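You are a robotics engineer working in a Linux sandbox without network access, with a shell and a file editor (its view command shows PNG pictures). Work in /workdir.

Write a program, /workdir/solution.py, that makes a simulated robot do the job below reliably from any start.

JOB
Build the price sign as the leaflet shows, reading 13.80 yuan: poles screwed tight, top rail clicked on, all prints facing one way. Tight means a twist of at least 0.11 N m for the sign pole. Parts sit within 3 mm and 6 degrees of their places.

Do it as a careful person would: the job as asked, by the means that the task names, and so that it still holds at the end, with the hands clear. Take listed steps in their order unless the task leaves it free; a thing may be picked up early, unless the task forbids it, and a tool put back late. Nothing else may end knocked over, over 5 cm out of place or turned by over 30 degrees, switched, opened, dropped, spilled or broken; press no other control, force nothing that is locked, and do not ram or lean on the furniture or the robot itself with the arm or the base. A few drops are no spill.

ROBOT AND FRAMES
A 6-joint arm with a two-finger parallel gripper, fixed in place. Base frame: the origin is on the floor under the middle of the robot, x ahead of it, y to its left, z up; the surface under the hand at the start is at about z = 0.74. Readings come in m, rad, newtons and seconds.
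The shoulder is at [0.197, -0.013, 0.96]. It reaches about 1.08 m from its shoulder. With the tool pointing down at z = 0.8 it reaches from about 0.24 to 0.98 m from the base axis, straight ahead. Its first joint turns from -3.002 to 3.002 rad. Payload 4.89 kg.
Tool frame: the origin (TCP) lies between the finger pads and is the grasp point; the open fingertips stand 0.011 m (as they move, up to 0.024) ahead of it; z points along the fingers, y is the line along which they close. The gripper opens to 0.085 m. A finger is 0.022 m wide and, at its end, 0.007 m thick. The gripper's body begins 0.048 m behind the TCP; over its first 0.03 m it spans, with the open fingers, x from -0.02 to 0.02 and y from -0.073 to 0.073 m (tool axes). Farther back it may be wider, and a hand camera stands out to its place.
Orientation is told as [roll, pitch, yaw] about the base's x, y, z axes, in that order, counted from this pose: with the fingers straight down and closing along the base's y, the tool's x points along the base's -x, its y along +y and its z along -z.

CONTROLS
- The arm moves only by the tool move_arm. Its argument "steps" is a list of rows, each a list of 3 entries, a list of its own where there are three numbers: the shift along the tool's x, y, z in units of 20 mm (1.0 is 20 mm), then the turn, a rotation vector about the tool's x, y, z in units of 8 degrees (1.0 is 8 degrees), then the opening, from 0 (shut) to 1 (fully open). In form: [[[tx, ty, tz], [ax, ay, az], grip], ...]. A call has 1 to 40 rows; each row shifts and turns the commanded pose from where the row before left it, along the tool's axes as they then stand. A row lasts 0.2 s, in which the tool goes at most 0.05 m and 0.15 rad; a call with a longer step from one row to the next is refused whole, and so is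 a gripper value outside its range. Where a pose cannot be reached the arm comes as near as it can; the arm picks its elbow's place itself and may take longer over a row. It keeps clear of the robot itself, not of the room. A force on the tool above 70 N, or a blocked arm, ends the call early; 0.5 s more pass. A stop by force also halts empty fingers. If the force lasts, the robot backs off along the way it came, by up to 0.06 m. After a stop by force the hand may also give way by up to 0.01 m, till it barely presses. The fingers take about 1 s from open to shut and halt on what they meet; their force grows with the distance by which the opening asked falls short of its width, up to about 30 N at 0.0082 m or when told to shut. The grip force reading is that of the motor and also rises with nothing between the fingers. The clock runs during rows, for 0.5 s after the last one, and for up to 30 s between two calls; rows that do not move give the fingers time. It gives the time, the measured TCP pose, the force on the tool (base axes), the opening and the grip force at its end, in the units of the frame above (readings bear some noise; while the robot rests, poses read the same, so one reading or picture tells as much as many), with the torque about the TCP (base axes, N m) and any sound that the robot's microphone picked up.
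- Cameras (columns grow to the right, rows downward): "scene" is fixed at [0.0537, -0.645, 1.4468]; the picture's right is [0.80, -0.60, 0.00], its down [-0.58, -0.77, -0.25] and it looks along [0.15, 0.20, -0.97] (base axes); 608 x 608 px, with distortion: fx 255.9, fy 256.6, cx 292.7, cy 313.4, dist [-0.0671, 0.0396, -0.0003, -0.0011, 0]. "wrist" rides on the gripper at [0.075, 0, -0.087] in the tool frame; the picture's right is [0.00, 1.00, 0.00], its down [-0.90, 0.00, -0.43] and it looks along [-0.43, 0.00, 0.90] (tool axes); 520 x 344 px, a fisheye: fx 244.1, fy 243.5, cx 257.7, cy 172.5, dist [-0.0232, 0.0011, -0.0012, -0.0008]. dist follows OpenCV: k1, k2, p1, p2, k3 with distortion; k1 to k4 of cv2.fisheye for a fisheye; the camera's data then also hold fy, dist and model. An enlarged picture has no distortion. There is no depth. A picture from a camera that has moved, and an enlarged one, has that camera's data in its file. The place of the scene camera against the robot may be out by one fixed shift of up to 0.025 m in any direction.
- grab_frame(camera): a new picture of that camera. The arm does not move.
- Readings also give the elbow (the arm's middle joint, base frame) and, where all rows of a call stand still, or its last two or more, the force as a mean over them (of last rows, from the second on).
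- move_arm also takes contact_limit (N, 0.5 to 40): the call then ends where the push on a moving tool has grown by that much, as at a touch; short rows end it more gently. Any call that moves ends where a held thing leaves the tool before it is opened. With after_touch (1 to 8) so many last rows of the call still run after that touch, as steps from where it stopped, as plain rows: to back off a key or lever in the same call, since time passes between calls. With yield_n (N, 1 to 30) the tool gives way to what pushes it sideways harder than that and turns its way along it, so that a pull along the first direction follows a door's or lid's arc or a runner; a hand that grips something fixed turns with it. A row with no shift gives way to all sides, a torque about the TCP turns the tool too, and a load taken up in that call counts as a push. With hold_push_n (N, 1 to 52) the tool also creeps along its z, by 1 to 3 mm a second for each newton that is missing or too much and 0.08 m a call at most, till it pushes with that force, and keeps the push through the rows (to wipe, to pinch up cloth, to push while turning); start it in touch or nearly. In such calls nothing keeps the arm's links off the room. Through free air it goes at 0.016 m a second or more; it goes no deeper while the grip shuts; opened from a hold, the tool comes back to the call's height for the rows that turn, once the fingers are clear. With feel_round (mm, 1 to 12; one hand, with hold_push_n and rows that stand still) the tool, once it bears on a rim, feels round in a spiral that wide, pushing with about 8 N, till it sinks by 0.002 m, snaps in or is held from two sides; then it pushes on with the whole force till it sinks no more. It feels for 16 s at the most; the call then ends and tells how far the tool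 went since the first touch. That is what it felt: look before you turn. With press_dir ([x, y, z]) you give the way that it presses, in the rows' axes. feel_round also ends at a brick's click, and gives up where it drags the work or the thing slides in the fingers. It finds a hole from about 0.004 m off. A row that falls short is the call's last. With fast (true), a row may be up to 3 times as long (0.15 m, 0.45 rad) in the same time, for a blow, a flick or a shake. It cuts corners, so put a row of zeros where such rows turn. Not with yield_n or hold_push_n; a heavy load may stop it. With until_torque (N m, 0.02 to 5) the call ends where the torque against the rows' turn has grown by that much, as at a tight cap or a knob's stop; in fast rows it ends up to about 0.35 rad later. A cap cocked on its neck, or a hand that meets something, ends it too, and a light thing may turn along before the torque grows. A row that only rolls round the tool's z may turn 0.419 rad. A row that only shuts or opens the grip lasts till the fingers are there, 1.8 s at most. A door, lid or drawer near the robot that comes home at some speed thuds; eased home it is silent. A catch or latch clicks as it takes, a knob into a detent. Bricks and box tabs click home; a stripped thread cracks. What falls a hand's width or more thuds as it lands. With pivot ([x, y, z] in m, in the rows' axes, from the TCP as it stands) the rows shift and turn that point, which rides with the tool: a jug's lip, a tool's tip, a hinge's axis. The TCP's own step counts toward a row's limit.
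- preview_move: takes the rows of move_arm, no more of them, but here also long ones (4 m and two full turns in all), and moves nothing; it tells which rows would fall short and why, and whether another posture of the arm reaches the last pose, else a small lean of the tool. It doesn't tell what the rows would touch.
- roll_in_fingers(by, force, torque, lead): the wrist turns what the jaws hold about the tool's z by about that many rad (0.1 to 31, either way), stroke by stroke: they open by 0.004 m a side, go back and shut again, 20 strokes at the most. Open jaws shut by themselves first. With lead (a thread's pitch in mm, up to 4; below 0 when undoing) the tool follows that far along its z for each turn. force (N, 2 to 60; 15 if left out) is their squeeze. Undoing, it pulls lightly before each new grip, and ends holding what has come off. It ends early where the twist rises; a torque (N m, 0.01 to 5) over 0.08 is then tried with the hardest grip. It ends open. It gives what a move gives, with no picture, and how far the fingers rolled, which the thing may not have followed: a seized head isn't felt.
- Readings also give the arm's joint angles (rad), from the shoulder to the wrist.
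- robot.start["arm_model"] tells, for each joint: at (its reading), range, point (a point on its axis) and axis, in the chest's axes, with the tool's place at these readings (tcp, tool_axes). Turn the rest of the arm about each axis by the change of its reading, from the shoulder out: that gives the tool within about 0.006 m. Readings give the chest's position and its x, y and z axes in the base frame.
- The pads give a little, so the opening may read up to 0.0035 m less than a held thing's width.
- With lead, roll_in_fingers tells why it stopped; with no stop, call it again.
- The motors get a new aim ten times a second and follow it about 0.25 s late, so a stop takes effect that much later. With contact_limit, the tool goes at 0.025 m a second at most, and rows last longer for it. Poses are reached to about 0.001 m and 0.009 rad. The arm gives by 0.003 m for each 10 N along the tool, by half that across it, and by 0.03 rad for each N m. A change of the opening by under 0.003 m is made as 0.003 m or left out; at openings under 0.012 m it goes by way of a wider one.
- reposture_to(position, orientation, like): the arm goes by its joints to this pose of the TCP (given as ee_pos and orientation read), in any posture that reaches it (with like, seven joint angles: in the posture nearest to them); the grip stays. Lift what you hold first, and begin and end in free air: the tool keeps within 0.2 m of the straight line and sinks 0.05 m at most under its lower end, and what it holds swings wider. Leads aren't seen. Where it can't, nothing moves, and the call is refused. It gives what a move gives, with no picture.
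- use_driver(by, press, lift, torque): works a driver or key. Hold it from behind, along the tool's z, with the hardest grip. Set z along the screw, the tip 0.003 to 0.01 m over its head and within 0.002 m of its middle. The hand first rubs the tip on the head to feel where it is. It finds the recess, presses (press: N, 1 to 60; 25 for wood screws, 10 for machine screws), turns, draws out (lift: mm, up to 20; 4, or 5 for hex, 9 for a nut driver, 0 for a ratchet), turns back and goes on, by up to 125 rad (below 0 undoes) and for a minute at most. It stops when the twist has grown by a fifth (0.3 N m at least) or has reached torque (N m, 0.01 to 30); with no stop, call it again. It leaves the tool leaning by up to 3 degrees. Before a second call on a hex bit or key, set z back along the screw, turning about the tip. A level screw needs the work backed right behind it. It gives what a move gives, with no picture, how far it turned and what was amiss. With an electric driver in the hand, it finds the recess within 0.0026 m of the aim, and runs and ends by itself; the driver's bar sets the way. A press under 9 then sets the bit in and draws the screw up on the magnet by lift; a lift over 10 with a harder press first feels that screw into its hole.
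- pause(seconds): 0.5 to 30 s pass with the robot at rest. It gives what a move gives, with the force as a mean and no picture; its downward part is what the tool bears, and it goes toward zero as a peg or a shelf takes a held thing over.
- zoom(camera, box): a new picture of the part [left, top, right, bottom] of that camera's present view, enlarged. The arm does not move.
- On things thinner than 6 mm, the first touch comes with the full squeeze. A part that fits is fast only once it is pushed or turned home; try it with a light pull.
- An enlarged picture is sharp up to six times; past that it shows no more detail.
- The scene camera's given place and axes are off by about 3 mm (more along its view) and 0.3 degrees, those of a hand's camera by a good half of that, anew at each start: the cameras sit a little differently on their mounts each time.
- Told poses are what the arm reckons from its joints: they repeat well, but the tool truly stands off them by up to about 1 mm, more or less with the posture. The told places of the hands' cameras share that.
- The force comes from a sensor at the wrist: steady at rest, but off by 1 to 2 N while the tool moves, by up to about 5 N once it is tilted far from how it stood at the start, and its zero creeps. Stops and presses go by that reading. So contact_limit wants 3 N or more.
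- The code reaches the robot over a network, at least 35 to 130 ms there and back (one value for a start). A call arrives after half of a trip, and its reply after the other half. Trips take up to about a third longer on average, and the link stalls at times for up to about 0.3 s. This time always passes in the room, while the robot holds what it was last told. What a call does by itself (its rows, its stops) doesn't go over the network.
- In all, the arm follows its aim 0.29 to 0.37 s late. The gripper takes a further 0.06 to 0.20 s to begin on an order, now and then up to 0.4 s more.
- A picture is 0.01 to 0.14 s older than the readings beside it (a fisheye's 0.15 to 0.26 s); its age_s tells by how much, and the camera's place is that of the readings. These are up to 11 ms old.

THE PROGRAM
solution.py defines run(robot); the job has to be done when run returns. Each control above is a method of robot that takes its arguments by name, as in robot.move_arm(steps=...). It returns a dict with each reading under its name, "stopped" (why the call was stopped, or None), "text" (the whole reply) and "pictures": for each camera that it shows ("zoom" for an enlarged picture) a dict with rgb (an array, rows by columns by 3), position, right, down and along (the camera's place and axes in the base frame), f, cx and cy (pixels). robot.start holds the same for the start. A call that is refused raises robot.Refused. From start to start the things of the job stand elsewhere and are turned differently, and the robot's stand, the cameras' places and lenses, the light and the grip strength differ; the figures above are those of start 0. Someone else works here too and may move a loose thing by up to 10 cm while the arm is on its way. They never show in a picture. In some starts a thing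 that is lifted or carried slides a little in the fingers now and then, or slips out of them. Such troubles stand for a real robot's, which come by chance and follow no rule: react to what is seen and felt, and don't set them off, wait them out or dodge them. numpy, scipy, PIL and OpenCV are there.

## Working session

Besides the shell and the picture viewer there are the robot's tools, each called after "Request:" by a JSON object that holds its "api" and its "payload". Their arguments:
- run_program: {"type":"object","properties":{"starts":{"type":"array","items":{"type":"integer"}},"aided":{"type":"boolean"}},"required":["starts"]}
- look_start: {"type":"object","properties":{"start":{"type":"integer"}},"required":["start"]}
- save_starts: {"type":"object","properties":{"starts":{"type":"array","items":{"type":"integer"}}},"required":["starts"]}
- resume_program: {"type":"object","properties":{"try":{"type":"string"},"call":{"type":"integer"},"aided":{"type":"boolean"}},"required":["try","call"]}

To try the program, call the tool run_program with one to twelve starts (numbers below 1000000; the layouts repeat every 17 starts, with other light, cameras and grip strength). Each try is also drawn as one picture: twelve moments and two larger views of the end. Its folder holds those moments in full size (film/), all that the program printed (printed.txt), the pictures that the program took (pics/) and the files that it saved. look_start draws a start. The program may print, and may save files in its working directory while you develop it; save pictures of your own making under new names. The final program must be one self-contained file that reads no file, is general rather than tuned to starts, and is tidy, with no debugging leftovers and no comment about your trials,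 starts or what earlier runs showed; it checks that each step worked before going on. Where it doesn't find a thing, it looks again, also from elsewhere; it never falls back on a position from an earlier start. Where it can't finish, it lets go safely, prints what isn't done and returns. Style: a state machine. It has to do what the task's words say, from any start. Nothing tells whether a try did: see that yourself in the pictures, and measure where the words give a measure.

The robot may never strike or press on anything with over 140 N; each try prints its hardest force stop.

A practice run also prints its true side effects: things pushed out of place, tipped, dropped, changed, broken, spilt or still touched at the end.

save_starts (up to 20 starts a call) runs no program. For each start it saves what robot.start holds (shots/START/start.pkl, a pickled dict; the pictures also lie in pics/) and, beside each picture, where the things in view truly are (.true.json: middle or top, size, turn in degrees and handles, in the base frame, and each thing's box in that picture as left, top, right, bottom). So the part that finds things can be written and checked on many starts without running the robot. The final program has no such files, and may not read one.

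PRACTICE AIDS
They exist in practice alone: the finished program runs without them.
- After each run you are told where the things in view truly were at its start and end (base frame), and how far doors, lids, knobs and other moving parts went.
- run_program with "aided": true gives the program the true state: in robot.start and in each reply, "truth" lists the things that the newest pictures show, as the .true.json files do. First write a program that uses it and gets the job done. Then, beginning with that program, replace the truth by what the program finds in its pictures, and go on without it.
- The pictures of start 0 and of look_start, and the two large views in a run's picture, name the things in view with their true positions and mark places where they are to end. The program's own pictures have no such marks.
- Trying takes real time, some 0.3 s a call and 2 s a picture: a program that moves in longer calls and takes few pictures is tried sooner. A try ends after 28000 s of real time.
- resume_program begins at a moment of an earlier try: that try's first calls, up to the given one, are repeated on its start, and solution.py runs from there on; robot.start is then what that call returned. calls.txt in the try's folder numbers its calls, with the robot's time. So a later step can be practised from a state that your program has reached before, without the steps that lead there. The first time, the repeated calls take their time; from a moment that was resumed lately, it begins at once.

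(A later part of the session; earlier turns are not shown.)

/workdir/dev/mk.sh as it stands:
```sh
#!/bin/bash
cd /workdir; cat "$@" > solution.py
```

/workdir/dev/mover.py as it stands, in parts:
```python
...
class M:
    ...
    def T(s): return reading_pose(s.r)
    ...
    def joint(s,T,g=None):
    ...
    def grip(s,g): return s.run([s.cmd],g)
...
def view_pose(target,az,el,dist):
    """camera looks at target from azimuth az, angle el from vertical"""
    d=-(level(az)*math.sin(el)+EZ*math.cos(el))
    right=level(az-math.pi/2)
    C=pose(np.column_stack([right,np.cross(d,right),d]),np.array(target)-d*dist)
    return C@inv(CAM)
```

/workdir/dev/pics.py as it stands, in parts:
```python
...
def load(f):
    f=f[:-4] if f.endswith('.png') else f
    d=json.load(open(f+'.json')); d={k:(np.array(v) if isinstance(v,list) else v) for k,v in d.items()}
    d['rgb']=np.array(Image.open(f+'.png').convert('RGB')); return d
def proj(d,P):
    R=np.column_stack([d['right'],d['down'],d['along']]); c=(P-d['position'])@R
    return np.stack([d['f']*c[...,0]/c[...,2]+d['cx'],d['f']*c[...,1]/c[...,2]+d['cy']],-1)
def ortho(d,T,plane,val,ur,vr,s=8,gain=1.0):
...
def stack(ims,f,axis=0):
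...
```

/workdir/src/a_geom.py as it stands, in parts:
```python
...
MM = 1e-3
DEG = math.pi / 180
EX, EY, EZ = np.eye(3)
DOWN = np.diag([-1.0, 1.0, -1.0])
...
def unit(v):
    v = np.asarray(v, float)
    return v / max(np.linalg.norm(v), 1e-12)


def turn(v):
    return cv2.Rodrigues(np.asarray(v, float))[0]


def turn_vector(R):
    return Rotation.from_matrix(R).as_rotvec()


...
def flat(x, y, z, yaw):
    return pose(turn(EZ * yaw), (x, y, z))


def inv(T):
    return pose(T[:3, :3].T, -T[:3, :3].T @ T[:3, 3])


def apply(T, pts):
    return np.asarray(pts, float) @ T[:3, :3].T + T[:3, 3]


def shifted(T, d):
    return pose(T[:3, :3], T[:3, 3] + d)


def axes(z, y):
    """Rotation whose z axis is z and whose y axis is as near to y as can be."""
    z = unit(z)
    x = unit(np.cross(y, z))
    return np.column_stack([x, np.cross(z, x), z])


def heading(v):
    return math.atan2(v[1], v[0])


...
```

```bash
cd /workdir; cat > src/b_shapes.py <<'E'


# ---------------------------------------------------------------- shapes

class Shape:
    """A part made of boxes and upright rods (given in mm), with sample points along its edges.

    box: (x0, x1, y0, y1, z0, z1, bevel); rod: (x, y, radius, z0, z1, bevel); ring: (x, y, radius, z);
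    plate: (outline in x and z, half thickness).
    """

    def __init__(self, colour, boxes=(), rods=(), rings=(), plate=None, step=3.0):
        self.colour = colour
        self.step = step * MM
        self.boxes = np.array(boxes, float).reshape(-1, 7) * MM
        self.rods = np.array(rods, float).reshape(-1, 6) * MM
        self.rings = np.array(rings, float).reshape(-1, 4) * MM
        self.plate = None if plate is None else (np.array(plate[0], float) * MM, plate[1] * MM)
        self.lo, self.hi = self.boxes[:, 0:6:2], self.boxes[:, 1:6:2]
        self.samples = self._sample_edges()
        ends = np.vstack([s[0] for s in [self.samples]])
        self.low, self.high = ends.min(0), ends.max(0)
        self.middle = (self.low + self.high) / 2
        self.radius = float(np.linalg.norm(self.high - self.low)) / 2

    def _spread(self, a, b):
        n = max(1, int(round(abs(b - a) / self.step + 0.21)))
        return a + (b - a) * (np.arange(n) + 0.5) / n

    def _sample_edges(self):
        """Points, tangents, outward directions and bevels."""
        out = []
        for lo, hi, bevel in zip(self.lo, self.hi, self.boxes[:, 6]):
            for k in range(3):
                i, j = (k + 1) % 3, (k + 2) % 3
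                for si in (-1, 1):
                    for sj in (-1, 1):
                        for s in self._spread(lo[k], hi[k]):
                            p, n = np.zeros(3), np.zeros(3)
                            p[k], p[i], p[j] = s, (hi if si > 0 else lo)[i], (hi if sj > 0 else lo)[j]
                            n[i], n[j] = si, sj
                            out.append([*p, *np.eye(3)[k], *n, bevel])
        circles = [(x, y, r, z, side, bevel) for x, y, r, z0, z1, bevel in self.rods
                   for z, side in ((z0, -1), (z1, 1))]
        circles += [(x, y, r, z, 0, -1.0) for x, y, r, z in self.rings]
        for x, y, r, z, side, bevel in circles:
            n = 20 if r > 6 * MM else 12
            for a in np.arange(n) * 2 * math.pi / n:
                c, s = math.cos(a), math.sin(a)
                out.append([x + r * c, y + r * s, z, -s, c, 0, c, s, side, bevel])
        if self.plate is not None:
            outline, half = self.plate
            for a, b in zip(outline, np.roll(outline, -1, 0)):
                t = unit(b - a)
                for side in (-1, 1):
                    for s in (0.2, 0.4, 0.6, 0.8):
                        p = a + s * (b - a)
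                        out.append([p[0], side * half, p[1], t[0], 0, t[1], t[1], side, -t[0], 0])
        out = np.array(out)
        return out[:, :3], out[:, 3:6], out[:, 6:9], out[:, 9]

    def edges(self, eye):
        """Edge samples as seen from the eye: points, tangents, and which of them are rims of holes."""
        p, t, n, bevel = self.samples
        rim = bevel < 0
        r = np.maximum(bevel, 0)[:, None]
        ray = p - eye
        m = np.cross(t, ray)
        m /= np.maximum(np.linalg.norm(m, axis=1, keepdims=True), 1e-9)
        mean = n / np.linalg.norm(n, axis=1, keepdims=True)
        c = np.sum(m * mean, axis=1, keepdims=True)
        p = p - r * n + r * np.where(np.abs(c) > 0.707, m * np.sign(c), mean)
        more = []
        for x, y, rad, z0, z1, _ in self.rods:
            d = eye[:2] - (x, y)
            dist = math.hypot(*d)
            if dist > rad * 1.05:
                zs = self._spread(z0, z1)
                for side in (-1, 1):
                    a = heading(d) + side * math.acos(rad / dist)
                    more += [(x + rad * math.cos(a), y + rad * math.sin(a), z) for z in zs]
        if more:
            p = np.vstack([p, more])
            t = np.vstack([t, np.tile(EZ, (len(more), 1))])
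            rim = np.concatenate([rim, np.zeros(len(more), bool)])
        return p, t, rim

    def cast(self, eye, rays):
        """How far along each ray the shape is first met (inf if never), and the normal there."""
        n = len(rays)
        best, normal = np.full(n, np.inf), np.zeros((n, 3))
        d = np.where(np.abs(rays) < 1e-12, 1e-12, rays)
        index = np.arange(n)

        def offer(t, ok, nrm):
            ok = ok & (t > 0) & (t < best)
            best[ok] = t[ok]
            normal[ok] = np.broadcast_to(nrm, (n, 3))[ok]

        if len(self.boxes):
            a, b = (self.lo - eye)[None] / d[:, None], (self.hi - eye)[None] / d[:, None]
            near = np.minimum(a, b)
            enter, leave = near.max(2), np.maximum(a, b).min(2)
            enter[(enter > leave) | (enter <= 0)] = np.inf
            k = enter.argmin(1)
            face = near[index, k].argmax(1)
            offer(enter[index, k], np.ones(n, bool), -np.eye(3)[face] * np.sign(d))
        for x, y, r, z0, z1, _ in self.rods:
            o = eye[:2] - (x, y)
            aa, bb = np.sum(d[:, :2] ** 2, 1), d[:, :2] @ o
            root = bb * bb - aa * (o @ o - r * r)
            t = (-bb - np.sqrt(np.maximum(root, 0))) / aa
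            z = eye[2] + t * d[:, 2]
            side = np.column_stack([(o + t[:, None] * d[:, :2]) / r, np.zeros(n)])
            offer(t, (root > 0) & (z > z0) & (z < z1), side)
            for zc, s in ((z0, -1), (z1, 1)):
                t = (zc - eye[2]) / d[:, 2]
                offer(t, np.sum((o + t[:, None] * d[:, :2]) ** 2, 1) < r * r, s * EZ)
        if self.plate is not None:
            outline, half = self.plate
            a, b = outline, np.roll(outline, -1, 0)
            t = (math.copysign(half, eye[1]) - eye[1]) / d[:, 1]
            q = (eye + t[:, None] * d)[:, [0, 2]]
            rise = np.where(b[:, 1] == a[:, 1], 1e-12, b[:, 1] - a[:, 1])
            cross = (((a[:, 1] > q[:, 1:]) != (b[:, 1] > q[:, 1:]))
                     & (q[:, :1] < a[:, 0] + (q[:, 1:] - a[:, 1]) * (b[:, 0] - a[:, 0]) / rise))
            offer(t, cross.sum(1) % 2 == 1, math.copysign(1, eye[1]) * EY)
            along = b - a
            out = np.column_stack([along[:, 1], -along[:, 0]])
            den = d[:, [0, 2]] @ out.T
            t = np.sum((a - eye[[0, 2]]) * out, 1) / np.where(np.abs(den) < 1e-15, 1e-15, den)
            q = eye + t[..., None] * d[:, None]
            s = np.sum((q[..., [0, 2]] - a) * along, 2) / np.sum(along ** 2, 1)
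            t = np.where((s >= 0) & (s <= 1) & (np.abs(q[..., 1]) < half) & (t > 0), t, np.inf)
            k = t.argmin(1)
            out /= np.linalg.norm(out, axis=1, keepdims=True)
            offer(t[index, k], np.ones(n, bool), np.column_stack([out[k, 0], np.zeros(n), out[k, 1]]))
        return best, normal
E
cat > src/d_vision.py <<'E'


# ---------------------------------------------------------------- pictures

class Camera:
    """What has been learnt about one camera: the correction to its told pose and the table's tint."""

    def __init__(self):
        self.fix = np.eye(4)
        self.tint = np.array([-0.17, 0.13])


class View:
    """One picture with its geometry. hand is the gripper as it stood, for what it hides."""

    def __init__(self, picture, camera, hand=()):
        self.camera = camera
        self.hand = list(hand)
        self.rgb = picture["rgb"]
        self.smooth = cv2.GaussianBlur(self.rgb.astype(np.float32), (0, 0), 0.8)
        u, _, vt = np.linalg.svd(np.column_stack([picture[k] for k in ("right", "down", "along")]))
        self.told = pose(u @ vt, picture["position"])
        self.focal = np.array([picture["f"], picture.get("fy", picture["f"])])
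        self.centre = np.array([picture["cx"], picture["cy"]])
        self.lens = picture.get("model")
        self.dist = np.array(picture.get("dist", ()), float)
        self.size = np.array(self.rgb.shape[1::-1])

    @property
    def pose(self):
        return self.told @ self.camera.fix

    def project(self, pts):
        return self.pixels(apply(inv(self.pose), pts))

    def pixels(self, c):
        """Pixels of points given in the camera's own axes; far outside for what it cannot see."""
        xy = c[..., :2] / np.maximum(c[..., 2:], 1e-6)
        r2 = np.sum(xy ** 2, -1, keepdims=True)
        k = self.dist
        if self.lens == "fisheye":
            r = np.sqrt(r2) + 1e-9
            a = np.arctan(r)
            xy = xy * a * (1 + k[0] * a ** 2 + k[1] * a ** 4 + k[2] * a ** 6 + k[3] * a ** 8) / r
        elif self.lens:
            x, y = xy[..., :1], xy[..., 1:]
            xy = xy * (1 + k[0] * r2 + k[1] * r2 ** 2 + k[4] * r2 ** 3) + np.concatenate(
                [2 * k[2] * x * y + k[3] * (r2 + 2 * x * x), k[2] * (r2 + 2 * y * y) + 2 * k[3] * x * y], -1)
        return np.where((c[..., 2:] > 1e-3) & (r2 < 3.0), xy * self.focal + self.centre, -1e4)

    def within(self, uv, rim=0):
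        return np.all((uv >= rim) & (uv <= self.size - 1 - rim), -1)

    def colours(self, uv):
        uv = np.ascontiguousarray(uv, np.float32)
        return cv2.remap(self.smooth, uv, None, cv2.INTER_LINEAR, borderMode=cv2.BORDER_REPLICATE)

    def likeness(self, rgb, colour):
        """How much these pixels look like a colour, from 0 to 1, judged against the table's tint."""
        log = np.log(rgb + 6.0)
        red = log[..., 0] - log[..., 1] - self.camera.tint[0]
        blue = log[..., 2] - log[..., 1] - self.camera.tint[1]

        def rise(x, a, b):
            return np.clip((x - a) / (b - a), 0, 1)

        if colour == "red":
            return rise(red, 0.55, 0.95) * rise(blue, -0.85, -0.6)
        if colour == "orange":
            return rise(red, 0.55, 0.75) * rise(blue, -0.55, -0.8)
        if colour == "yellow":
            return rise(blue, -0.55, -0.95) * rise(red + 0.12 * blue, 0.33, 0.23)
        if colour == "wood":
            return rise(blue, -0.35, -0.55) * rise(red + 0.12 * blue, 0.23, 0.33) * rise(red, 0.9, 0.7)
        off = red - blue
        if colour == "table":
            return rise(off, 0.22, 0.1)
        return rise(off, 0.1, 0.22) * rise(red, 0.5, 0.35) * rise(blue, -0.65, -0.45)


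class Thing:
    """A shape at a pose."""

    def __init__(self, shape, T):
        self.shape, self.T = shape, T

    def cast(self, eye, rays):
        R = self.T[:3, :3]
        return self.shape.cast((eye - self.T[:3, 3]) @ R, rays @ R)

    @property
    def middle(self):
        return apply(self.T, self.shape.middle)


class Edges:
    """The edges of a thing that a view should show, and the search for them in the picture."""

    OUTLINE, CREASE, RIM = range(3)

    def __init__(self, thing, view, others=()):
        self.view, self.colour = view, thing.shape.colour
        eye = view.pose[:3, 3]
        p, t, rim = thing.shape.edges(apply(inv(thing.T), eye))
        w, t = apply(thing.T, p), t @ thing.T[:3, :3].T
        dist = np.linalg.norm(w - eye, axis=1)
        ray = (w - eye) / dist[:, None]
        side = np.cross(t, ray)
        size = np.linalg.norm(side, axis=1)
        keep = view.within(view.project(w), 4) & (size > 0.2)
        keep[keep] = thing.cast(eye, ray[keep])[0] > dist[keep] - 2.0 * MM
        p, w, rim, dist, ray, side = (a[keep] for a in (p, w, rim, dist, ray, side / np.maximum(size, 1e-9)[:, None]))
        n = len(p)
        aside = (w + side * (0.8 * MM * np.array([1, -1]))[:, None, None]).reshape(-1, 3) - eye
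        aside /= np.linalg.norm(aside, axis=1, keepdims=True)
        depth, normal = thing.cast(eye, aside)
        depth, normal = depth.reshape(2, n), normal.reshape(2, n, 3)
        hit = np.isfinite(depth)
        outline = hit[0] != hit[1]
        crease = hit[0] & hit[1] & (np.sum(normal[0] * normal[1], 1) < 0.6)
        side = side * np.where(hit[0] & ~hit[1], -1.0, 1.0)[:, None]
        keep = outline | crease | rim
        near = w + side * 1.5 * MM - eye
        near /= np.linalg.norm(near, axis=1, keepdims=True)
        for other in list(others) + view.hand:
            to = other.middle - eye
            if n and np.linalg.norm(to - ray * (ray @ to)[:, None], axis=1).min() < other.shape.radius + 3 * MM:
                behind = other.cast(eye, near)[0]
                keep &= (behind > dist - 0.5 * MM) & (other.cast(eye, ray)[0] > dist - 0.5 * MM)
                if other.shape.colour == self.colour:
                    keep &= ~(outline & np.isfinite(behind))
        self.local, self.side, self.dist = p[keep], side[keep], dist[keep]
        self.kind = np.where(rim, self.RIM, np.where(outline, self.OUTLINE, self.CREASE))[keep]

    def search(self, T, reach, creases):
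        """Find each edge within reach (m). Gives local points, found pixels, pixel normals, weights, kinds."""
        view = self.view
        use = np.ones(len(self.kind), bool) if creases else self.kind == self.OUTLINE
        if not use.any():
            return np.zeros((0, 3)), np.zeros((0, 2)), np.zeros((0, 2)), np.zeros(0), np.zeros(0, int)
        p, kind = self.local[use], self.kind[use]
        w = apply(T, p)
        uv = view.project(w)
        ray = w - view.pose[:3, 3]
        tangent = view.project(w + 0.1 * MM * np.cross(ray / np.linalg.norm(ray, axis=1, keepdims=True),
                                                       self.side[use])) - uv
        tangent /= np.maximum(np.linalg.norm(tangent, axis=1, keepdims=True), 1e-9)
        normal = tangent[:, ::-1] * (1, -1)
        out = np.sum((view.project(w + MM * self.side[use]) - uv) * normal, 1)
        normal *= np.where(out < 0, -1, 1)[:, None]
        scale = float(np.median(np.abs(out))) / MM
        span = max(2.0, reach * scale)
        pad = int(np.clip(0.7 * MM * scale, 2, 4))
        half = int(span) + pad + 2
        s = np.arange(-half, half + 1)
        line = uv[:, None] + s[None, :, None] * normal[:, None]
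        wide = float(np.clip(0.6 * MM * scale, 0.7, 3))
        rgb = sum(view.colours(line + k * wide * tangent[:, None]) for k in (-1, 0, 1)) / 3
        slope = np.zeros(rgb.shape[:2])
        slope[:, 1:-1] = np.linalg.norm(rgb[:, 2:] - rgb[:, :-2], axis=2)
        contrast = slope / (np.linalg.norm(rgb, axis=2) + 30)
        like = view.likeness(rgb, self.colour)
        inner, outer = np.roll(like, pad, 1), np.roll(like, -pad, 1)
        sure = np.clip(contrast / 0.06, 0, 1) * np.where(
            (kind == self.OUTLINE)[:, None], np.clip(1.6 * (inner - outer), 0, 1), np.maximum(inner, outer))
        sure *= 0.75 + 0.25 * slope / (slope.max(1, keepdims=True) + 1e-6)
        peak = (slope >= np.roll(slope, 1, 1)) & (slope > np.roll(slope, -1, 1)) & (np.abs(s) <= span)
        score = sure * peak * view.within(line) * np.exp(-0.6 * (s / span) ** 2)
        k = np.clip(score.argmax(1), 1, len(s) - 2)
        i = np.arange(len(p))
        a, b, c = slope[i, k - 1], slope[i, k], slope[i, k + 1]
        offset = s[k] + np.clip(0.5 * (a - c) / np.minimum(a - 2 * b + c, -1e-6), -0.5, 0.5)
        weight = np.where(score[i, k] > 0.2, sure[i, k], 0) * np.where(kind == self.CREASE, 0.3, 1.0)
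        return p, uv + offset[:, None] * normal, normal, weight, kind


def residuals(view, T, match):
    """Misfit of matched edges in m, with its derivatives for a twist of the thing and one of the camera."""
    p, found, normal = match[:3]
    to_cam = inv(view.pose) @ T
    c = apply(to_cam, p)
    uv = view.pixels(c)
    grad = np.stack([np.sum((view.pixels(c + 1e-5 * e) - uv) * normal, 1) / 1e-5 for e in np.eye(3)], 1)
    scale = np.maximum(np.linalg.norm(grad, axis=1), 1e-6)
    grad /= scale[:, None]
    local = grad @ to_cam[:3, :3]
    return (np.sum((found - uv) * normal, 1) / scale, np.hstack([local, np.cross(p, local)]),
            -np.hstack([grad, np.cross(c, grad)]), scale)


def twist(x):
    return pose(turn(x[3:]), x[:3])


def untwist(T):
    return np.concatenate([T[:3, 3], turn_vector(T[:3, :3])])


class Fit:
    """The pose at which a shape's edges agree best with some views, and how well they do.

    give is the expected error of the first guess, as three shifts and three turns in the shape's axes.
    """

    def __init__(self, shape, guess, views, give, others=(), reach=6 * MM):
        self.shape, self.T, self.views = shape, guess, views
        self.give = np.array(give, float)
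        self.share, self.count, self.matches = 0.0, 0, []
        self.info = np.diag(self.give ** -2)
        reaches = [reach]
        while reaches[-1] > 1.0 * MM:
            reaches.append(max(0.9 * MM, reaches[-1] * 0.55))
        for reach in [reaches[0]] + reaches + [reaches[-1]]:
            thing = Thing(shape, self.T)
            self.matches = [Edges(thing, v, others).search(self.T, reach, reach < 2 * MM) for v in views]
            for _ in range(4):
                self._improve(guess, reach)
        seen = total = 0
        for view, match in zip(views, self.matches):
            r, _, _, scale = residuals(view, self.T, match)
            outline = match[4] == Edges.OUTLINE
            seen += np.sum(outline & (match[3] > 0) & (np.abs(r) < 0.45 * MM + 0.8 / scale))
            total += np.sum(outline)
        self.count, self.share = int(seen), seen / max(total, 1)

    def _improve(self, guess, reach):
        H = np.diag(self.give ** -2)
        g = -H @ untwist(inv(guess) @ self.T)
        for view, match in zip(self.views, self.matches):
            r, J, _, scale = residuals(view, self.T, match)
            w = edge_weights(r, scale, match[3], reach)
            H, g = H + (J.T * w) @ J, g + (J.T * w) @ r
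        self.info = H
        self.T = self.T @ twist(np.linalg.solve(H, g))


def edge_weights(r, scale, weight, reach):
    noise = 0.25 * MM + 0.5 / scale
    return weight / noise ** 2 / (1 + (r / (0.25 * reach + 0.3 / scale)) ** 2) ** 2
E
cat > dev/dims.py <<'E'
import sys; sys.path.insert(0,'/workdir/dev')
from pics import *
exec(open('/workdir/src/b_shapes.py').read()); exec(open('/workdir/src/d_vision.py').read())
from scipy.optimize import least_squares
def overlay(view,T,shape,match=None,others=(),gain=1.3,k=1):
    im=np.clip(cv2.resize(view.rgb,None,fx=k,fy=k,interpolation=cv2.INTER_CUBIC)*float(gain),0,255).astype(np.uint8)
    E=Edges(Thing(shape,T),view,others)
    for uv,kd in zip(view.project(apply(T,E.local)),E.kind):
        cv2.circle(im,tuple(((uv+0.5)*k*16-8).astype(int)),20,[(0,255,0),(0,255,255),(255,0,255)][kd],-1,cv2.LINE_AA,4)
    if match is not None:
        for uv,w in zip(match[1],match[3]):
            if w>0: im[int(round((uv[1]+.5)*k-.5))%im.shape[0],int(round((uv[0]+.5)*k-.5))%im.shape[1]]=(0,0,255)
    return im
E
python3 - <<'E'
import sys; sys.path.insert(0,'/workdir/dev')
from dims import *
def st(f,pts):
    d=load(f); g=cv2.blur(d['rgb'].astype(np.float32),(7,7)); out=[]
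    t=np.log(g[pts[0][2],pts[0][1]]+6); t0=np.array([t[0]-t[1],t[2]-t[1]])
    for n,x,y in pts:
        l=np.log(g[y,x]+6); print(n,g[y,x].astype(int),np.round(np.array([l[0]-l[1],l[2]-l[1]])-t0,2),end=' | ')
    print(t0)
k=520/440
def P(*a): return [(n,int(x*k),int(y*k)) for n,x,y in a]
r='/workdir/runs/006_start9/pics/'; r2='/workdir/runs/007_start16/pics/'
st(r+'023_zoom',P(('tab',40,240),('or',215,330),('wood',300,80),('wooddark',215,100),('red',60,330),('card',420,330),('orstem',215,175)))
st(r+'043_zoom',P(('tab',40,400),('yel',150,300),('yeltop',200,345),('wood',100,65),('wooddk',200,110),('yel2',400,400),('yelside',425,200)))
st(r+'009_zoom',P(('tab',200,380),('tabdk',200,30),('red',200,80),('reddk',200,170),('red2',200,260),('redtop',250,110)))
st(r2+'020_zoom',P(('tab',200,310),('tabdk',200,100),('reddk',200,140),('red',200,170),('wood',200,375),('wood',200,405)))
st(r2+'035_zoom',P(('tab',200,100),('sh',200,270),('p',200,190),('p',200,200),('p',200,220),('p',200,235),('p',200,250)))
st('/workdir/runs/003_start0/pics/008_zoom',[('tab',100,150),('base',200,280),('pole',500,460),('wood',240,540),('red',385,580)])
st('/workdir/runs/003_start0/pics/007_zoom',[('tab',100,350),('yeltop',265,110),('yelface',250,140),('wood',300,350),('wdk',200,500)])
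E
```

```text
tab [165 173 186] [0. 0.] | or [194  87  26] [ 0.81 -1.12] | wood [191 138  81] [ 0.37 -0.57] | wooddark [120  80  39] [ 0.43 -0.71] | red [146  39  36] [ 1.26 -0.12] | card [211 189 161] [ 0.15 -0.22] | orstem [193  84  23] [ 0.84 -1.18] | [-0.0477  0.0682]
tab [180 190 202] [0. 0.] | yel [168 145  43] [ 0.19 -1.18] | yeltop [254 246  58] [ 0.08 -1.43] | wood [207 154  91] [ 0.34 -0.55] | wooddk [123  82  42] [ 0.43 -0.66] | yel2 [197 152  81] [ 0.31 -0.66] | yelside [174 149  34] [ 0.2  -1.41] | [-0.0529  0.0584]
tab [128 137 148] [0. 0.] | tabdk [100  99 108] [0.07 0.  ] | red [111  29  27] [ 1.27 -0.12] | reddk [87  7  3] [ 1.99 -0.44] | red2 [103  29  28] [ 1.2  -0.08] | redtop [142  23  14] [ 1.68 -0.45] | [-0.0619  0.0729]
tab [82 89 93] [0. 0.] | tabdk [67 72 76] [0.02 0.01] | reddk [53 14 13] [ 1.16 -0.08] | red [80  9  4] [ 1.82 -0.44] | wood [45 31 18] [ 0.41 -0.46] | wood [89 65 34] [ 0.37 -0.6 ] | [-0.076  0.039]
tab [79 85 88] [0. 0.] | sh [61 66 68] [ 0.01 -0.01] | p [95 98 96] [ 0.04 -0.05] | p [127 121 106] [ 0.11 -0.17] | p [101  98  87] [ 0.1  -0.14] | p [83 79 66] [ 0.12 -0.19] | p [110 102  81] [ 0.14 -0.25] | [-0.072   0.0351]
tab [117 129 133] [0. 0.] | base [75 75 69] [ 0.09 -0.1 ] | pole [164 163 149] [ 0.1  -0.12] | wood [150 119  72] [ 0.32 -0.5 ] | red [137  42  34] [ 1.18 -0.21] | [-0.0943  0.0288]
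tab [114 128 134] [0. 0.] | yeltop [206 188  36] [ 0.2  -1.58] | yelface [126 117  42] [ 0.18 -0.98] | wood [140 107  62] [ 0.36 -0.55] | wdk [71 52 27] [ 0.39 -0.6 ] | [-0.1093  0.045 ]
```

```bash
cd /workdir; python3 - <<'E'
s=open('src/d_vision.py').read()
a=s.index('        if colour == "red":'); b=s.index('class Thing')
s=s[:a]+'''        if colour == "red":
            return rise(red + 0.5 * blue, 0.45, 0.8)
        if colour == "orange":
            return rise(red, 0.52, 0.68) * rise(-blue - 0.6 * red, 0.0, 0.25)
        if colour == "yellow":
            return rise(-blue - 2.2 * red, 0.1, 0.4) * rise(-blue, 0.4, 0.7)
        if colour == "wood":
            return rise(-blue, 0.3, 0.42) * rise(-blue - 2.2 * red, 0.4, 0.1) * rise(red, 0.68, 0.52)
        if colour == "table":
            return rise(red - blue, 0.16, 0.06)
        return rise(red - blue, 0.06, 0.16) * rise(red, 0.36, 0.26) * rise(-blue, 0.5, 0.38)


'''+s[b:]
open('src/d_vision.py','w').write(s)
E
cat > dev/fitdims.py <<'E'
import sys; sys.path.insert(0,'/workdir/dev')
from dims import *
P=dict(barh=16,postin=108,posty=8.5,posth=76,pegx=115,pegr=3.5,wy0=4.6,wy1=8.5,wallh=56,d1=-67.5,d2=-26.5,d3=20.5,d4=67.5,dw=1.5,d3w=6.5,ly0=-7,ly1=-4.6,lw=5,l3w=10,endin=105.5,lipin=103,holex=70,holer=4.6,
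 rh=12,gx0=-103,gx1=65,gy0=2.6,gy1=6.4,gh=24,gend=3.5,sx=92,sr=8.8,sh=31,shole=5,rhx=115,rhr=3.8,
 tw=18,tt=4,th=58, sR=28,sri=20.5,sz=58,st=2,stem=4)
def frame(p):
    g=type('o',(),p)
    B=[(-122,122,-14,14,0,g.barh,0.3),(-g.postin,g.postin,g.wy0,g.wy1,g.barh,g.wallh,0.8)]
    for s in(-1,1):
        B+=[(*sorted((s*g.postin,s*122)),-g.posty,g.posty,g.barh,g.posth,0.3),(*sorted((s*g.lipin,s*g.postin)),g.ly0,g.ly1,g.barh,g.wallh,0.8),(*sorted((s*g.endin,s*g.postin)),g.ly1,g.wy0,g.barh,g.wallh,0.8)]
    for x,w,l in((g.d1,g.dw,g.lw),(g.d2,g.dw,g.lw),(g.d3,g.d3w,g.l3w),(g.d4,g.dw,g.lw)):
        B+=[(x-w,x+w,g.ly1,g.wy0,g.barh,g.wallh,0.8),(x-l,x+l,g.ly0,g.ly1,g.barh,g.wallh,0.8)]
    return Shape('red',B,[(s*g.pegx,0,g.pegr,g.posth,84,1.5) for s in(-1,1)],[(s*g.holex,0,g.holer,g.barh) for s in(-1,1)],step=2)
def rail(p):
    g=type('o',(),p)
    B=[(-122,122,-11,11,0,g.rh,0.3),(g.gx0,g.gx1,g.gy0,g.gy1,g.rh,g.gh,0.8),(g.gx0,g.gx1,-g.gy1,-g.gy0,g.rh,g.gh,0.8),(g.gx0,g.gx0+g.gend,-g.gy0,g.gy0,g.rh,g.gh,.8),(g.gx1-g.gend,g.gx1,-g.gy0,g.gy0,g.rh,g.gh,.8)]
    return Shape('red',B,[(g.sx,0,g.sr,g.rh,g.sh,0.3)],[(g.sx,0,g.shole,g.sh),(g.rhx,0,g.rhr,g.rh),(-g.rhx,0,g.rhr,g.rh)],step=2)
def tile(p):
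    g=type('o',(),p); return Shape('yellow',[(-g.tw,g.tw,-g.tt,g.tt,0,g.th,1)],step=2)
def star(p):
    g=type('o',(),p); a=np.arange(24)*math.pi/12; r=np.where(np.arange(24)%2,g.sri,g.sR)
    return Shape('orange',rods=[(0,0,g.stem,20,36,0.3)],plate=(np.column_stack([r*np.cos(a),g.sz+r*np.sin(a)]),g.st),step=2)
c9,c16,cs=Camera(),Camera(),Camera(); c9.tint=np.array([-0.055,0.068]); c16.tint=np.array([-0.074,0.037]); cs.tint=np.array([-0.1,0.035])
def V(run,cam,*ns): return [View(load(f'/workdir/runs/{run}/pics/{n:03d}_zoom'),cam) for n in ns]
items=[[frame,flat(0.845,-0.136,0.74,-103*DEG),V('006_start9',c9,5,9,14,18,33)],
 [frame,flat(0.819,0.296,0.74,-20*DEG),V('007_start16',c16,5,10)],
 [rail,flat(0.662,0.226,0.74,-53*DEG),V('007_start16',c16,14,20,25,30)],
 [tile,flat(0.684,0.37,0.752,-84*DEG),V('006_start9',c9,43,48,53)],
 [star,flat(0.545,-0.233,0.752,-84*DEG),V('006_start9',c9,23,28)],
 [frame,flat(-0.05,-0.689,0.74,57*DEG),V('003_start0',cs,6)],
 [rail,flat(0.124,-0.803,0.74,-135*DEG),V('003_start0',cs,6)]]
cams=[c9,c16,cs]
give=[5*MM,5*MM,.2*MM,.002,.002,.05]
keys=list(P); P0=dict(P)
for it,reach in enumerate([5,4,2.5,1.5,1.2,1,1,0.8]):
    rows=[]; n=len(keys)+6*len(cams)+6*len(items); H=np.zeros((n,n)); gv=np.zeros(n)
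    for k,key in enumerate(keys):
        w=1/(1.0*MM if it>1 else 0.01*MM)**2; H[k,k]+=w; gv[k]+=w*(P0[key]-P[key])*MM
    for k,c in enumerate(cams):
        o=len(keys)+6*k; w=np.array([2*MM]*3+[.004]*3)**-2.; H[o:o+6,o:o+6]+=np.diag(w); gv[o:o+6]-=w*untwist(c.fix)
    for k,(mk,T,views) in enumerate(items):
        o=len(keys)+6*len(cams)+6*k; H[o:o+6,o:o+6]+=np.diag(np.array([5*MM,5*MM,.01*MM,.0001,.0001,.05])**-2.)
        sh=mk(P); alts={}
        for key in keys:
            s2=mk(dict(P,**{key:P[key]+0.001}))
            if not(np.array_equal(s2.samples[0],sh.samples[0])): alts[key]=s2
        for v in views:
            m=Edges(Thing(sh,T),v).search(T,reach*MM,it>1); r,J,Jc,sc=residuals(v,T,m); w=edge_weights(r,sc,m[3],reach*MM)
            A=np.zeros((len(r),n)); A[:,o:o+6]=J; oc=len(keys)+6*cams.index(v.camera); A[:,oc:oc+6]=Jc
            eye=apply(inv(T),v.pose[:3,3]); p0=sh.edges(eye)[0]
            idx=np.array([np.argmin(np.linalg.norm(p0-q,axis=1)) for q in m[0]])
            for key,s2 in alts.items():
                p1=s2.edges(eye)[0]
                if len(p1)==len(p0): A[:,keys.index(key)]=np.sum(J[:,:3]*(p1-p0)[idx],1)/(0.001*MM)
            H+=(A.T*w)@A; gv+=(A.T*w)@r
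            if it==7: print(mk.__name__,len(r),'rms',np.sqrt(np.sum(w*r*r)/w.sum())/MM, 'found',np.mean((m[3]>0)&(abs(r)<0.5*MM)))
    x=np.linalg.solve(H,gv)
    for k,key in enumerate(keys): P[key]+=x[k]/MM
    for k,c in enumerate(cams): c.fix=c.fix@twist(x[len(keys)+6*k:][:6])
    for k,i in enumerate(items): i[1]=i[1]@twist(x[len(keys)+6*len(cams)+6*k:][:6])
sd=np.sqrt(np.diag(np.linalg.inv(H)))/MM
print(' '.join(f'{k}={P[k]:.2f}({sd[i]:.2f})' for i,k in enumerate(keys)))
for c in cams: print(untwist(c.fix)*1000)
for i in items: print(i[0].__name__,i[1][:3,3],heading(i[1][:3,0])/DEG)
ims=[overlay(items[a][2][b],items[a][1],items[a][0](P)) for a,b in((0,1),(0,2),(1,0),(2,1),(2,3),(4,0))]
stack([stack(ims[:3],None,1),stack(ims[3:],None,1)],'/workdir/pics/m.png')
E
python3 dev/fitdims.py
```

```text
frame 1173 rms 0.16481268740039684 found 0.6947996589940324
frame 407 rms 0.12750483555005807 found 0.9484029484029484
frame 347 rms 0.15308225846206786 found 0.9769452449567724
frame 405 rms 0.14013592513813933 found 0.9530864197530864
frame 958 rms 0.20305962525274898 found 0.5365344467640919
frame 210 rms 0.08320000018426114 found 0.9571428571428572
frame 1138 rms 0.14685690675812818 found 0.7486818980667839
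rail 93 rms 0.06699880320840129 found 1.0
rail 271 rms 0.11470122156495255 found 0.7601476014760148
rail 127 rms 0.08017795243653912 found 0.937007874015748
rail 264 rms 0.15722703863943338 found 0.7121212121212122
tile 124 rms 0.08375187572852397 found 0.6774193548387096
tile 124 rms 0.06774885526228863 found 0.5161290322580645
tile 110 rms 0.08609753406400111 found 0.6363636363636364
star 153 rms 0.12728986701264813 found 0.4444444444444444
star 153 rms 0.12057275764967733 found 0.48366013071895425
frame 936 rms 0.22026777136373452 found 0.0673076923076923
rail 819 rms 0.11061799558013774 found 0.11843711843711843
barh=15.28(0.07) postin=108.20(0.06) posty=7.73(0.08) posth=75.10(0.12) pegx=115.22(0.08) pegr=3.43(0.07) wy0=4.54(0.08) wy1=8.63(0.12) wallh=55.25(0.08) d1=-66.57(0.10) d2=-25.62(0.11) d3=20.43(0.11) d4=66.60(0.12) dw=2.01(0.09) d3w=7.08(0.16) ly0=-7.18(0.15) ly1=-4.50(0.21) lw=5.18(0.08) l3w=10.13(0.13) endin=105.71(0.16) lipin=102.41(0.12) holex=70.11(0.49) holer=4.99(0.41) rh=10.88(0.19) gx0=-102.85(0.47) gx1=64.40(0.23) gy0=2.61(0.12) gy1=6.08(0.09) gh=24.03(0.17) gend=3.26(0.59) sx=91.98(0.10) sr=8.97(0.08) sh=30.10(0.21) shole=5.26(0.13) rhx=114.90(0.09) rhr=4.08(0.07) tw=17.90(0.05) tt=4.01(0.05) th=57.91(0.22) sR=28.95(0.32) sri=21.45(0.27) sz=57.75(0.21) st=1.96(0.23) stem=3.99(0.08)
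[-0.4782  0.5241  2.0235  0.6107  5.8058 -1.9755]
[ 2.1518 -0.2971  0.8698 -6.0201  4.3238  6.4754]
[ 0.072  -0.0444 -0.1743 -0.1637  0.6134 -0.1903]
frame [ 0.8464 -0.1356  0.74  ] -103.27484306687401
frame [0.8186 0.2958 0.74  ] -20.19071957435531
rail [0.6619 0.2256 0.74  ] -53.6694941165901
tile [0.6849 0.3704 0.752 ] -83.7245324442978
star [ 0.5447 -0.2331  0.752 ] -83.59708261727883
frame [-0.0468 -0.687   0.74  ] 55.501339569344246
rail [ 0.125  -0.7994  0.74  ] -134.91911430003256
```

View /workdir/pics/m.png

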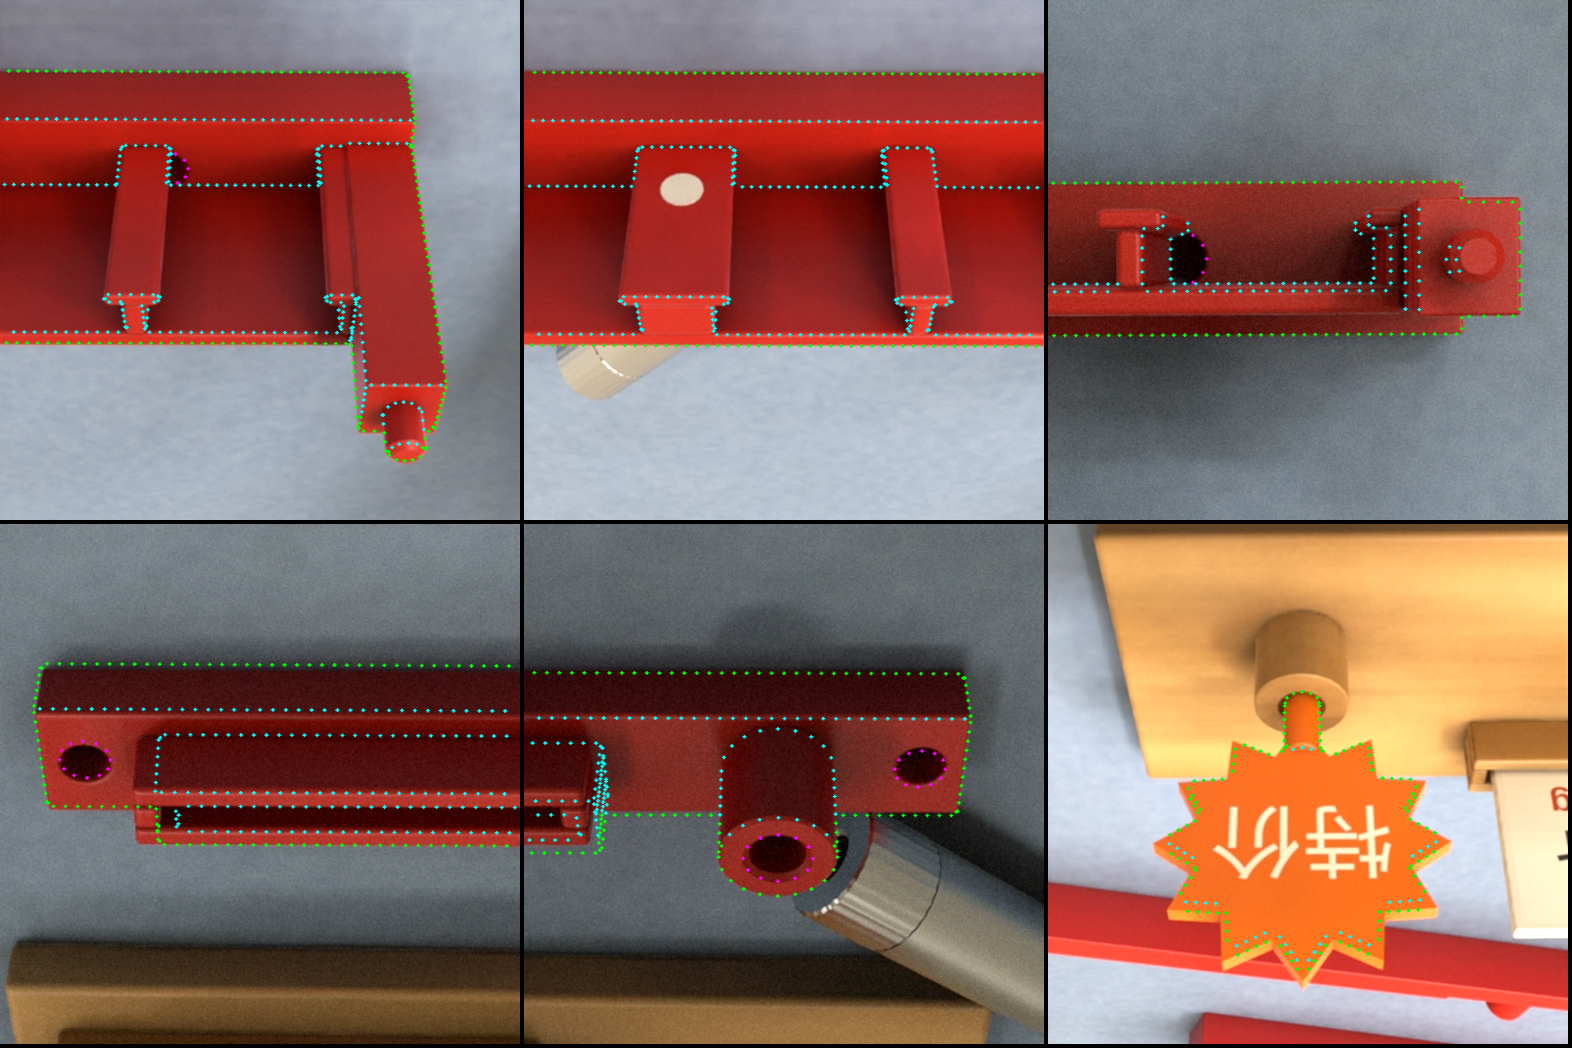

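```bash
cd /workdir; sed -i 's/gx0=-103,gx1=65/gx0=-107,gx1=63/; s/sR=28,sri=20.5/sR=32,sri=24/; s/barh=16,/barh=15,/; s/posth=76/posth=75/; s/wallh=56/wallh=55/; s/rh=12,/rh=11,/; s/posty=8.5/posty=8/; s/gh=24,/gh=23,/' dev/fitdims.py
sed -i '/003_start0/d' dev/fitdims.py; sed -i "s/V('006_start9',c9,23,28)\],/V('006_start9',c9,23,28)]]/; s/^c9,c16,cs=.*/c9,c16,cs=Camera(),Camera(),Camera(); c9.tint=np.array([-0.055,0.068]); c16.tint=np.array([-0.074,0.037])/" dev/fitdims.py
cat >> dev/fitdims.py <<'E'
# ortho checks with the calibrated cameras
def cal(v):
    C=v.pose; return dict(rgb=v.rgb,right=C[:3,0],down=C[:3,1],along=C[:3,2],position=C[:3,3],f=v.focal[0],cx=v.centre[0],cy=v.centre[1])
card=flat(0.568,-0.1,0.752,-83.6*DEG)
a=[ortho(cal(V('006_start9',c9,33)[0]),card,'y',-2,(-100,100),(-10,70),4),ortho(cal(V('006_start9',c9,33)[0]),card,'z',0,(-100,100),(-90,20),4)]
b=[ortho(cal(items[4][2][0]),card,'z',0,(95,190),(-80,20),4),ortho(cal(items[4][2][0]),items[4][1],'y',0,(-20,20),(-10,40),8),ortho(cal(V('007_start16',c16,35)[0]),flat(0.37,0.362,0.751,-64*DEG),'z',0,(-16,16),(-50,50),5,1.5),ortho(cal(V('007_start16',c16,45)[0]),flat(0.37,0.362,0.751,-64*DEG)@pose(turn(EY*50*DEG)),'z',0,(-16,16),(-50,50),5,1.5),
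ortho(cal(V('006_start9',c9,58)[0]),flat(0.588,0.139,0.74,-126*DEG),'y',0,(55,85),(0,30),12,1.2),ortho(cal(V('006_start9',c9,63)[0]),flat(0.588,0.139,0.74,-126*DEG),'y',0,(55,85),(0,30),12,1.2)]
stack([stack(a,None,1),stack(b,None,1)],'/workdir/pics/m.png')
E
python3 dev/fitdims.py
```

```text
frame 1174 rms 0.1576408084063336 found 0.712947189097104
frame 407 rms 0.12681413053226862 found 0.941031941031941
frame 348 rms 0.1517891533478106 found 0.9827586206896551
frame 405 rms 0.13423269705720464 found 0.9382716049382716
frame 977 rms 0.18904585072543548 found 0.5199590583418628
frame 207 rms 0.07249440139241214 found 0.966183574879227
frame 1154 rms 0.14714028220972653 found 0.7478336221837089
rail 96 rms 0.0656207273570207 found 1.0
rail 277 rms 0.09284040132226867 found 0.8664259927797834
rail 127 rms 0.1790156161085968 found 0.3700787401574803
rail 259 rms 0.11064316526294411 found 0.9266409266409267
tile 124 rms 0.07798283051600792 found 0.7096774193548387
tile 124 rms 0.0688660358680638 found 0.5241935483870968
tile 110 rms 0.08429806469386028 found 0.6363636363636364
star 150 rms 0.05605422114092531 found 0.8866666666666667
star 150 rms 0.062281753185303074 found 0.9466666666666667
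barh=15.22(0.07) postin=108.20(0.06) posty=7.72(0.09) posth=74.95(0.12) pegx=115.23(0.07) pegr=3.41(0.07) wy0=4.51(0.08) wy1=8.79(0.12) wallh=55.08(0.08) d1=-66.63(0.11) d2=-25.63(0.11) d3=20.39(0.11) d4=66.65(0.12) dw=2.01(0.09) d3w=7.12(0.17) ly0=-7.49(0.13) ly1=-4.45(0.25) lw=5.15(0.09) l3w=10.09(0.13) endin=105.76(0.16) lipin=102.33(0.12) holex=70.14(0.49) holer=5.02(0.40) rh=10.53(0.10) gx0=-106.32(0.13) gx1=63.05(0.12) gy0=2.63(0.12) gy1=6.14(0.08) gh=23.49(0.11) gend=4.05(0.24) sx=92.02(0.09) sr=8.95(0.08) sh=30.28(0.17) shole=5.07(0.12) rhx=114.88(0.10) rhr=4.12(0.07) tw=17.96(0.06) tt=4.02(0.05) th=57.47(0.28) sR=31.01(0.15) sri=23.01(0.12) sz=57.12(0.28) st=2.08(0.10) stem=3.96(0.09)
[-0.6115  0.0591  1.7323  0.3481  6.4516 -2.1334]
[ 1.9371 -1.2337  1.1381 -9.2662  5.1817  3.86  ]
[0. 0. 0. 0. 0. 0.]
frame [ 0.8458 -0.1355  0.74  ] -103.26982570384651
frame [0.8187 0.296  0.74  ] -19.969735488607427
rail [0.6621 0.2257 0.74  ] -53.39489227938838
tile [0.6849 0.3704 0.752 ] -83.69996499742444
star [ 0.5468 -0.2329  0.752 ] -83.57017125413164
```

View /workdir/pics/m.png

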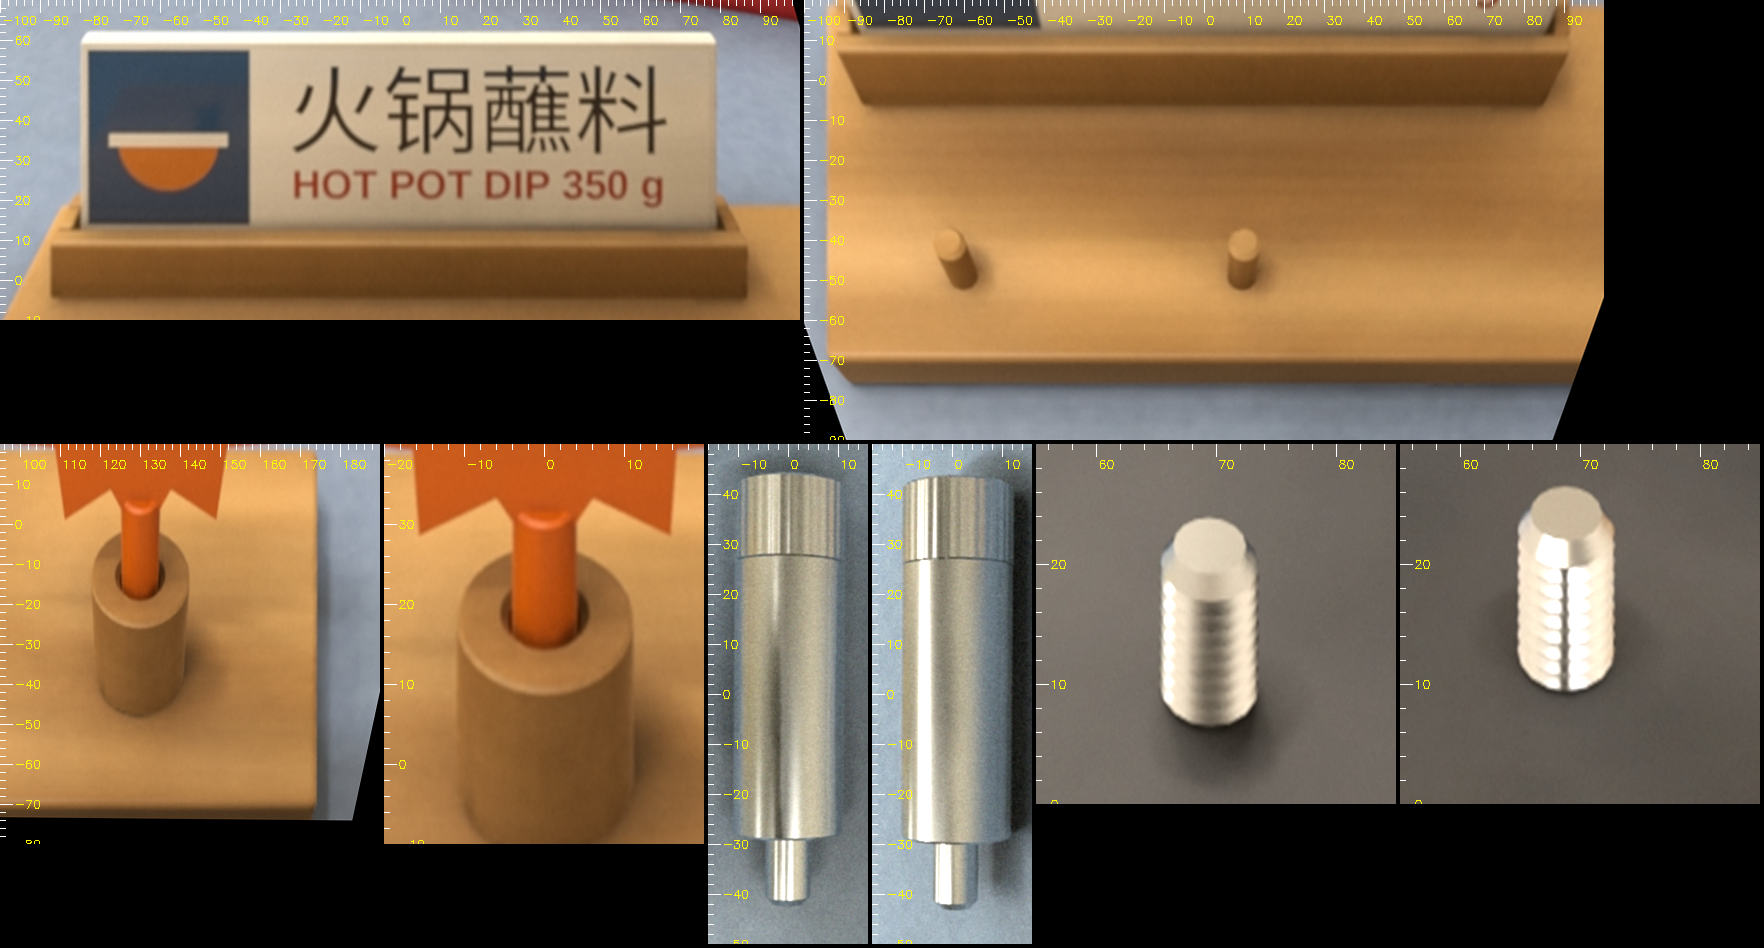

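```bash
cd /workdir; cat > dev/x5.py <<'E'
import pickle
def run(robot):
    m=M(robot)
    tr={t['name']:t for t in robot.start['truth']}
    sc=robot.start['pictures']['scene']
    def zoom_at(P,h):
        R=np.column_stack([sc['right'],sc['down'],sc['along']]); c=(np.array(P)-sc['position'])@R
        u=c[:2]/c[2]*sc['f']+[sc['cx'],sc['cy']]
        u=np.clip(u,h,607-h)
        return robot.zoom(camera='scene',box=[int(u[0]-h),int(u[1]-h),int(u[0]+h),int(u[1]+h)])['pictures']['zoom']
    log=[]
    d=np.array(sc['along']); d[2]=0; d=unit(d); a=heading(d)
    for k,g in ((0,1),(90,0.25),(180,0.25)):
        T=pose(turn(EZ*(a+k*DEG))@DOWN,[0.6,0.15,0.9]); m.joint(T); m.grip(g); m.r=robot.pause(seconds=0.5)
        log.append((m.T,m.r['joint angles'],zoom_at(T[:3,3]+EZ*0.15,90)))
    T=view_pose([0.9,0.1,0.87],-170*DEG,55*DEG,0.4); m.joint(shifted(T,EZ*0.0)); r=robot.grab_frame(camera='wrist')
    print([t for t in r['truth'] if 'leaf' in t['name']])
    pickle.dump(log,open('log.pkl','wb'))
E
dev/mk.sh src/a_geom.py dev/mover.py dev/x5.py
```

```text
(no output)
```

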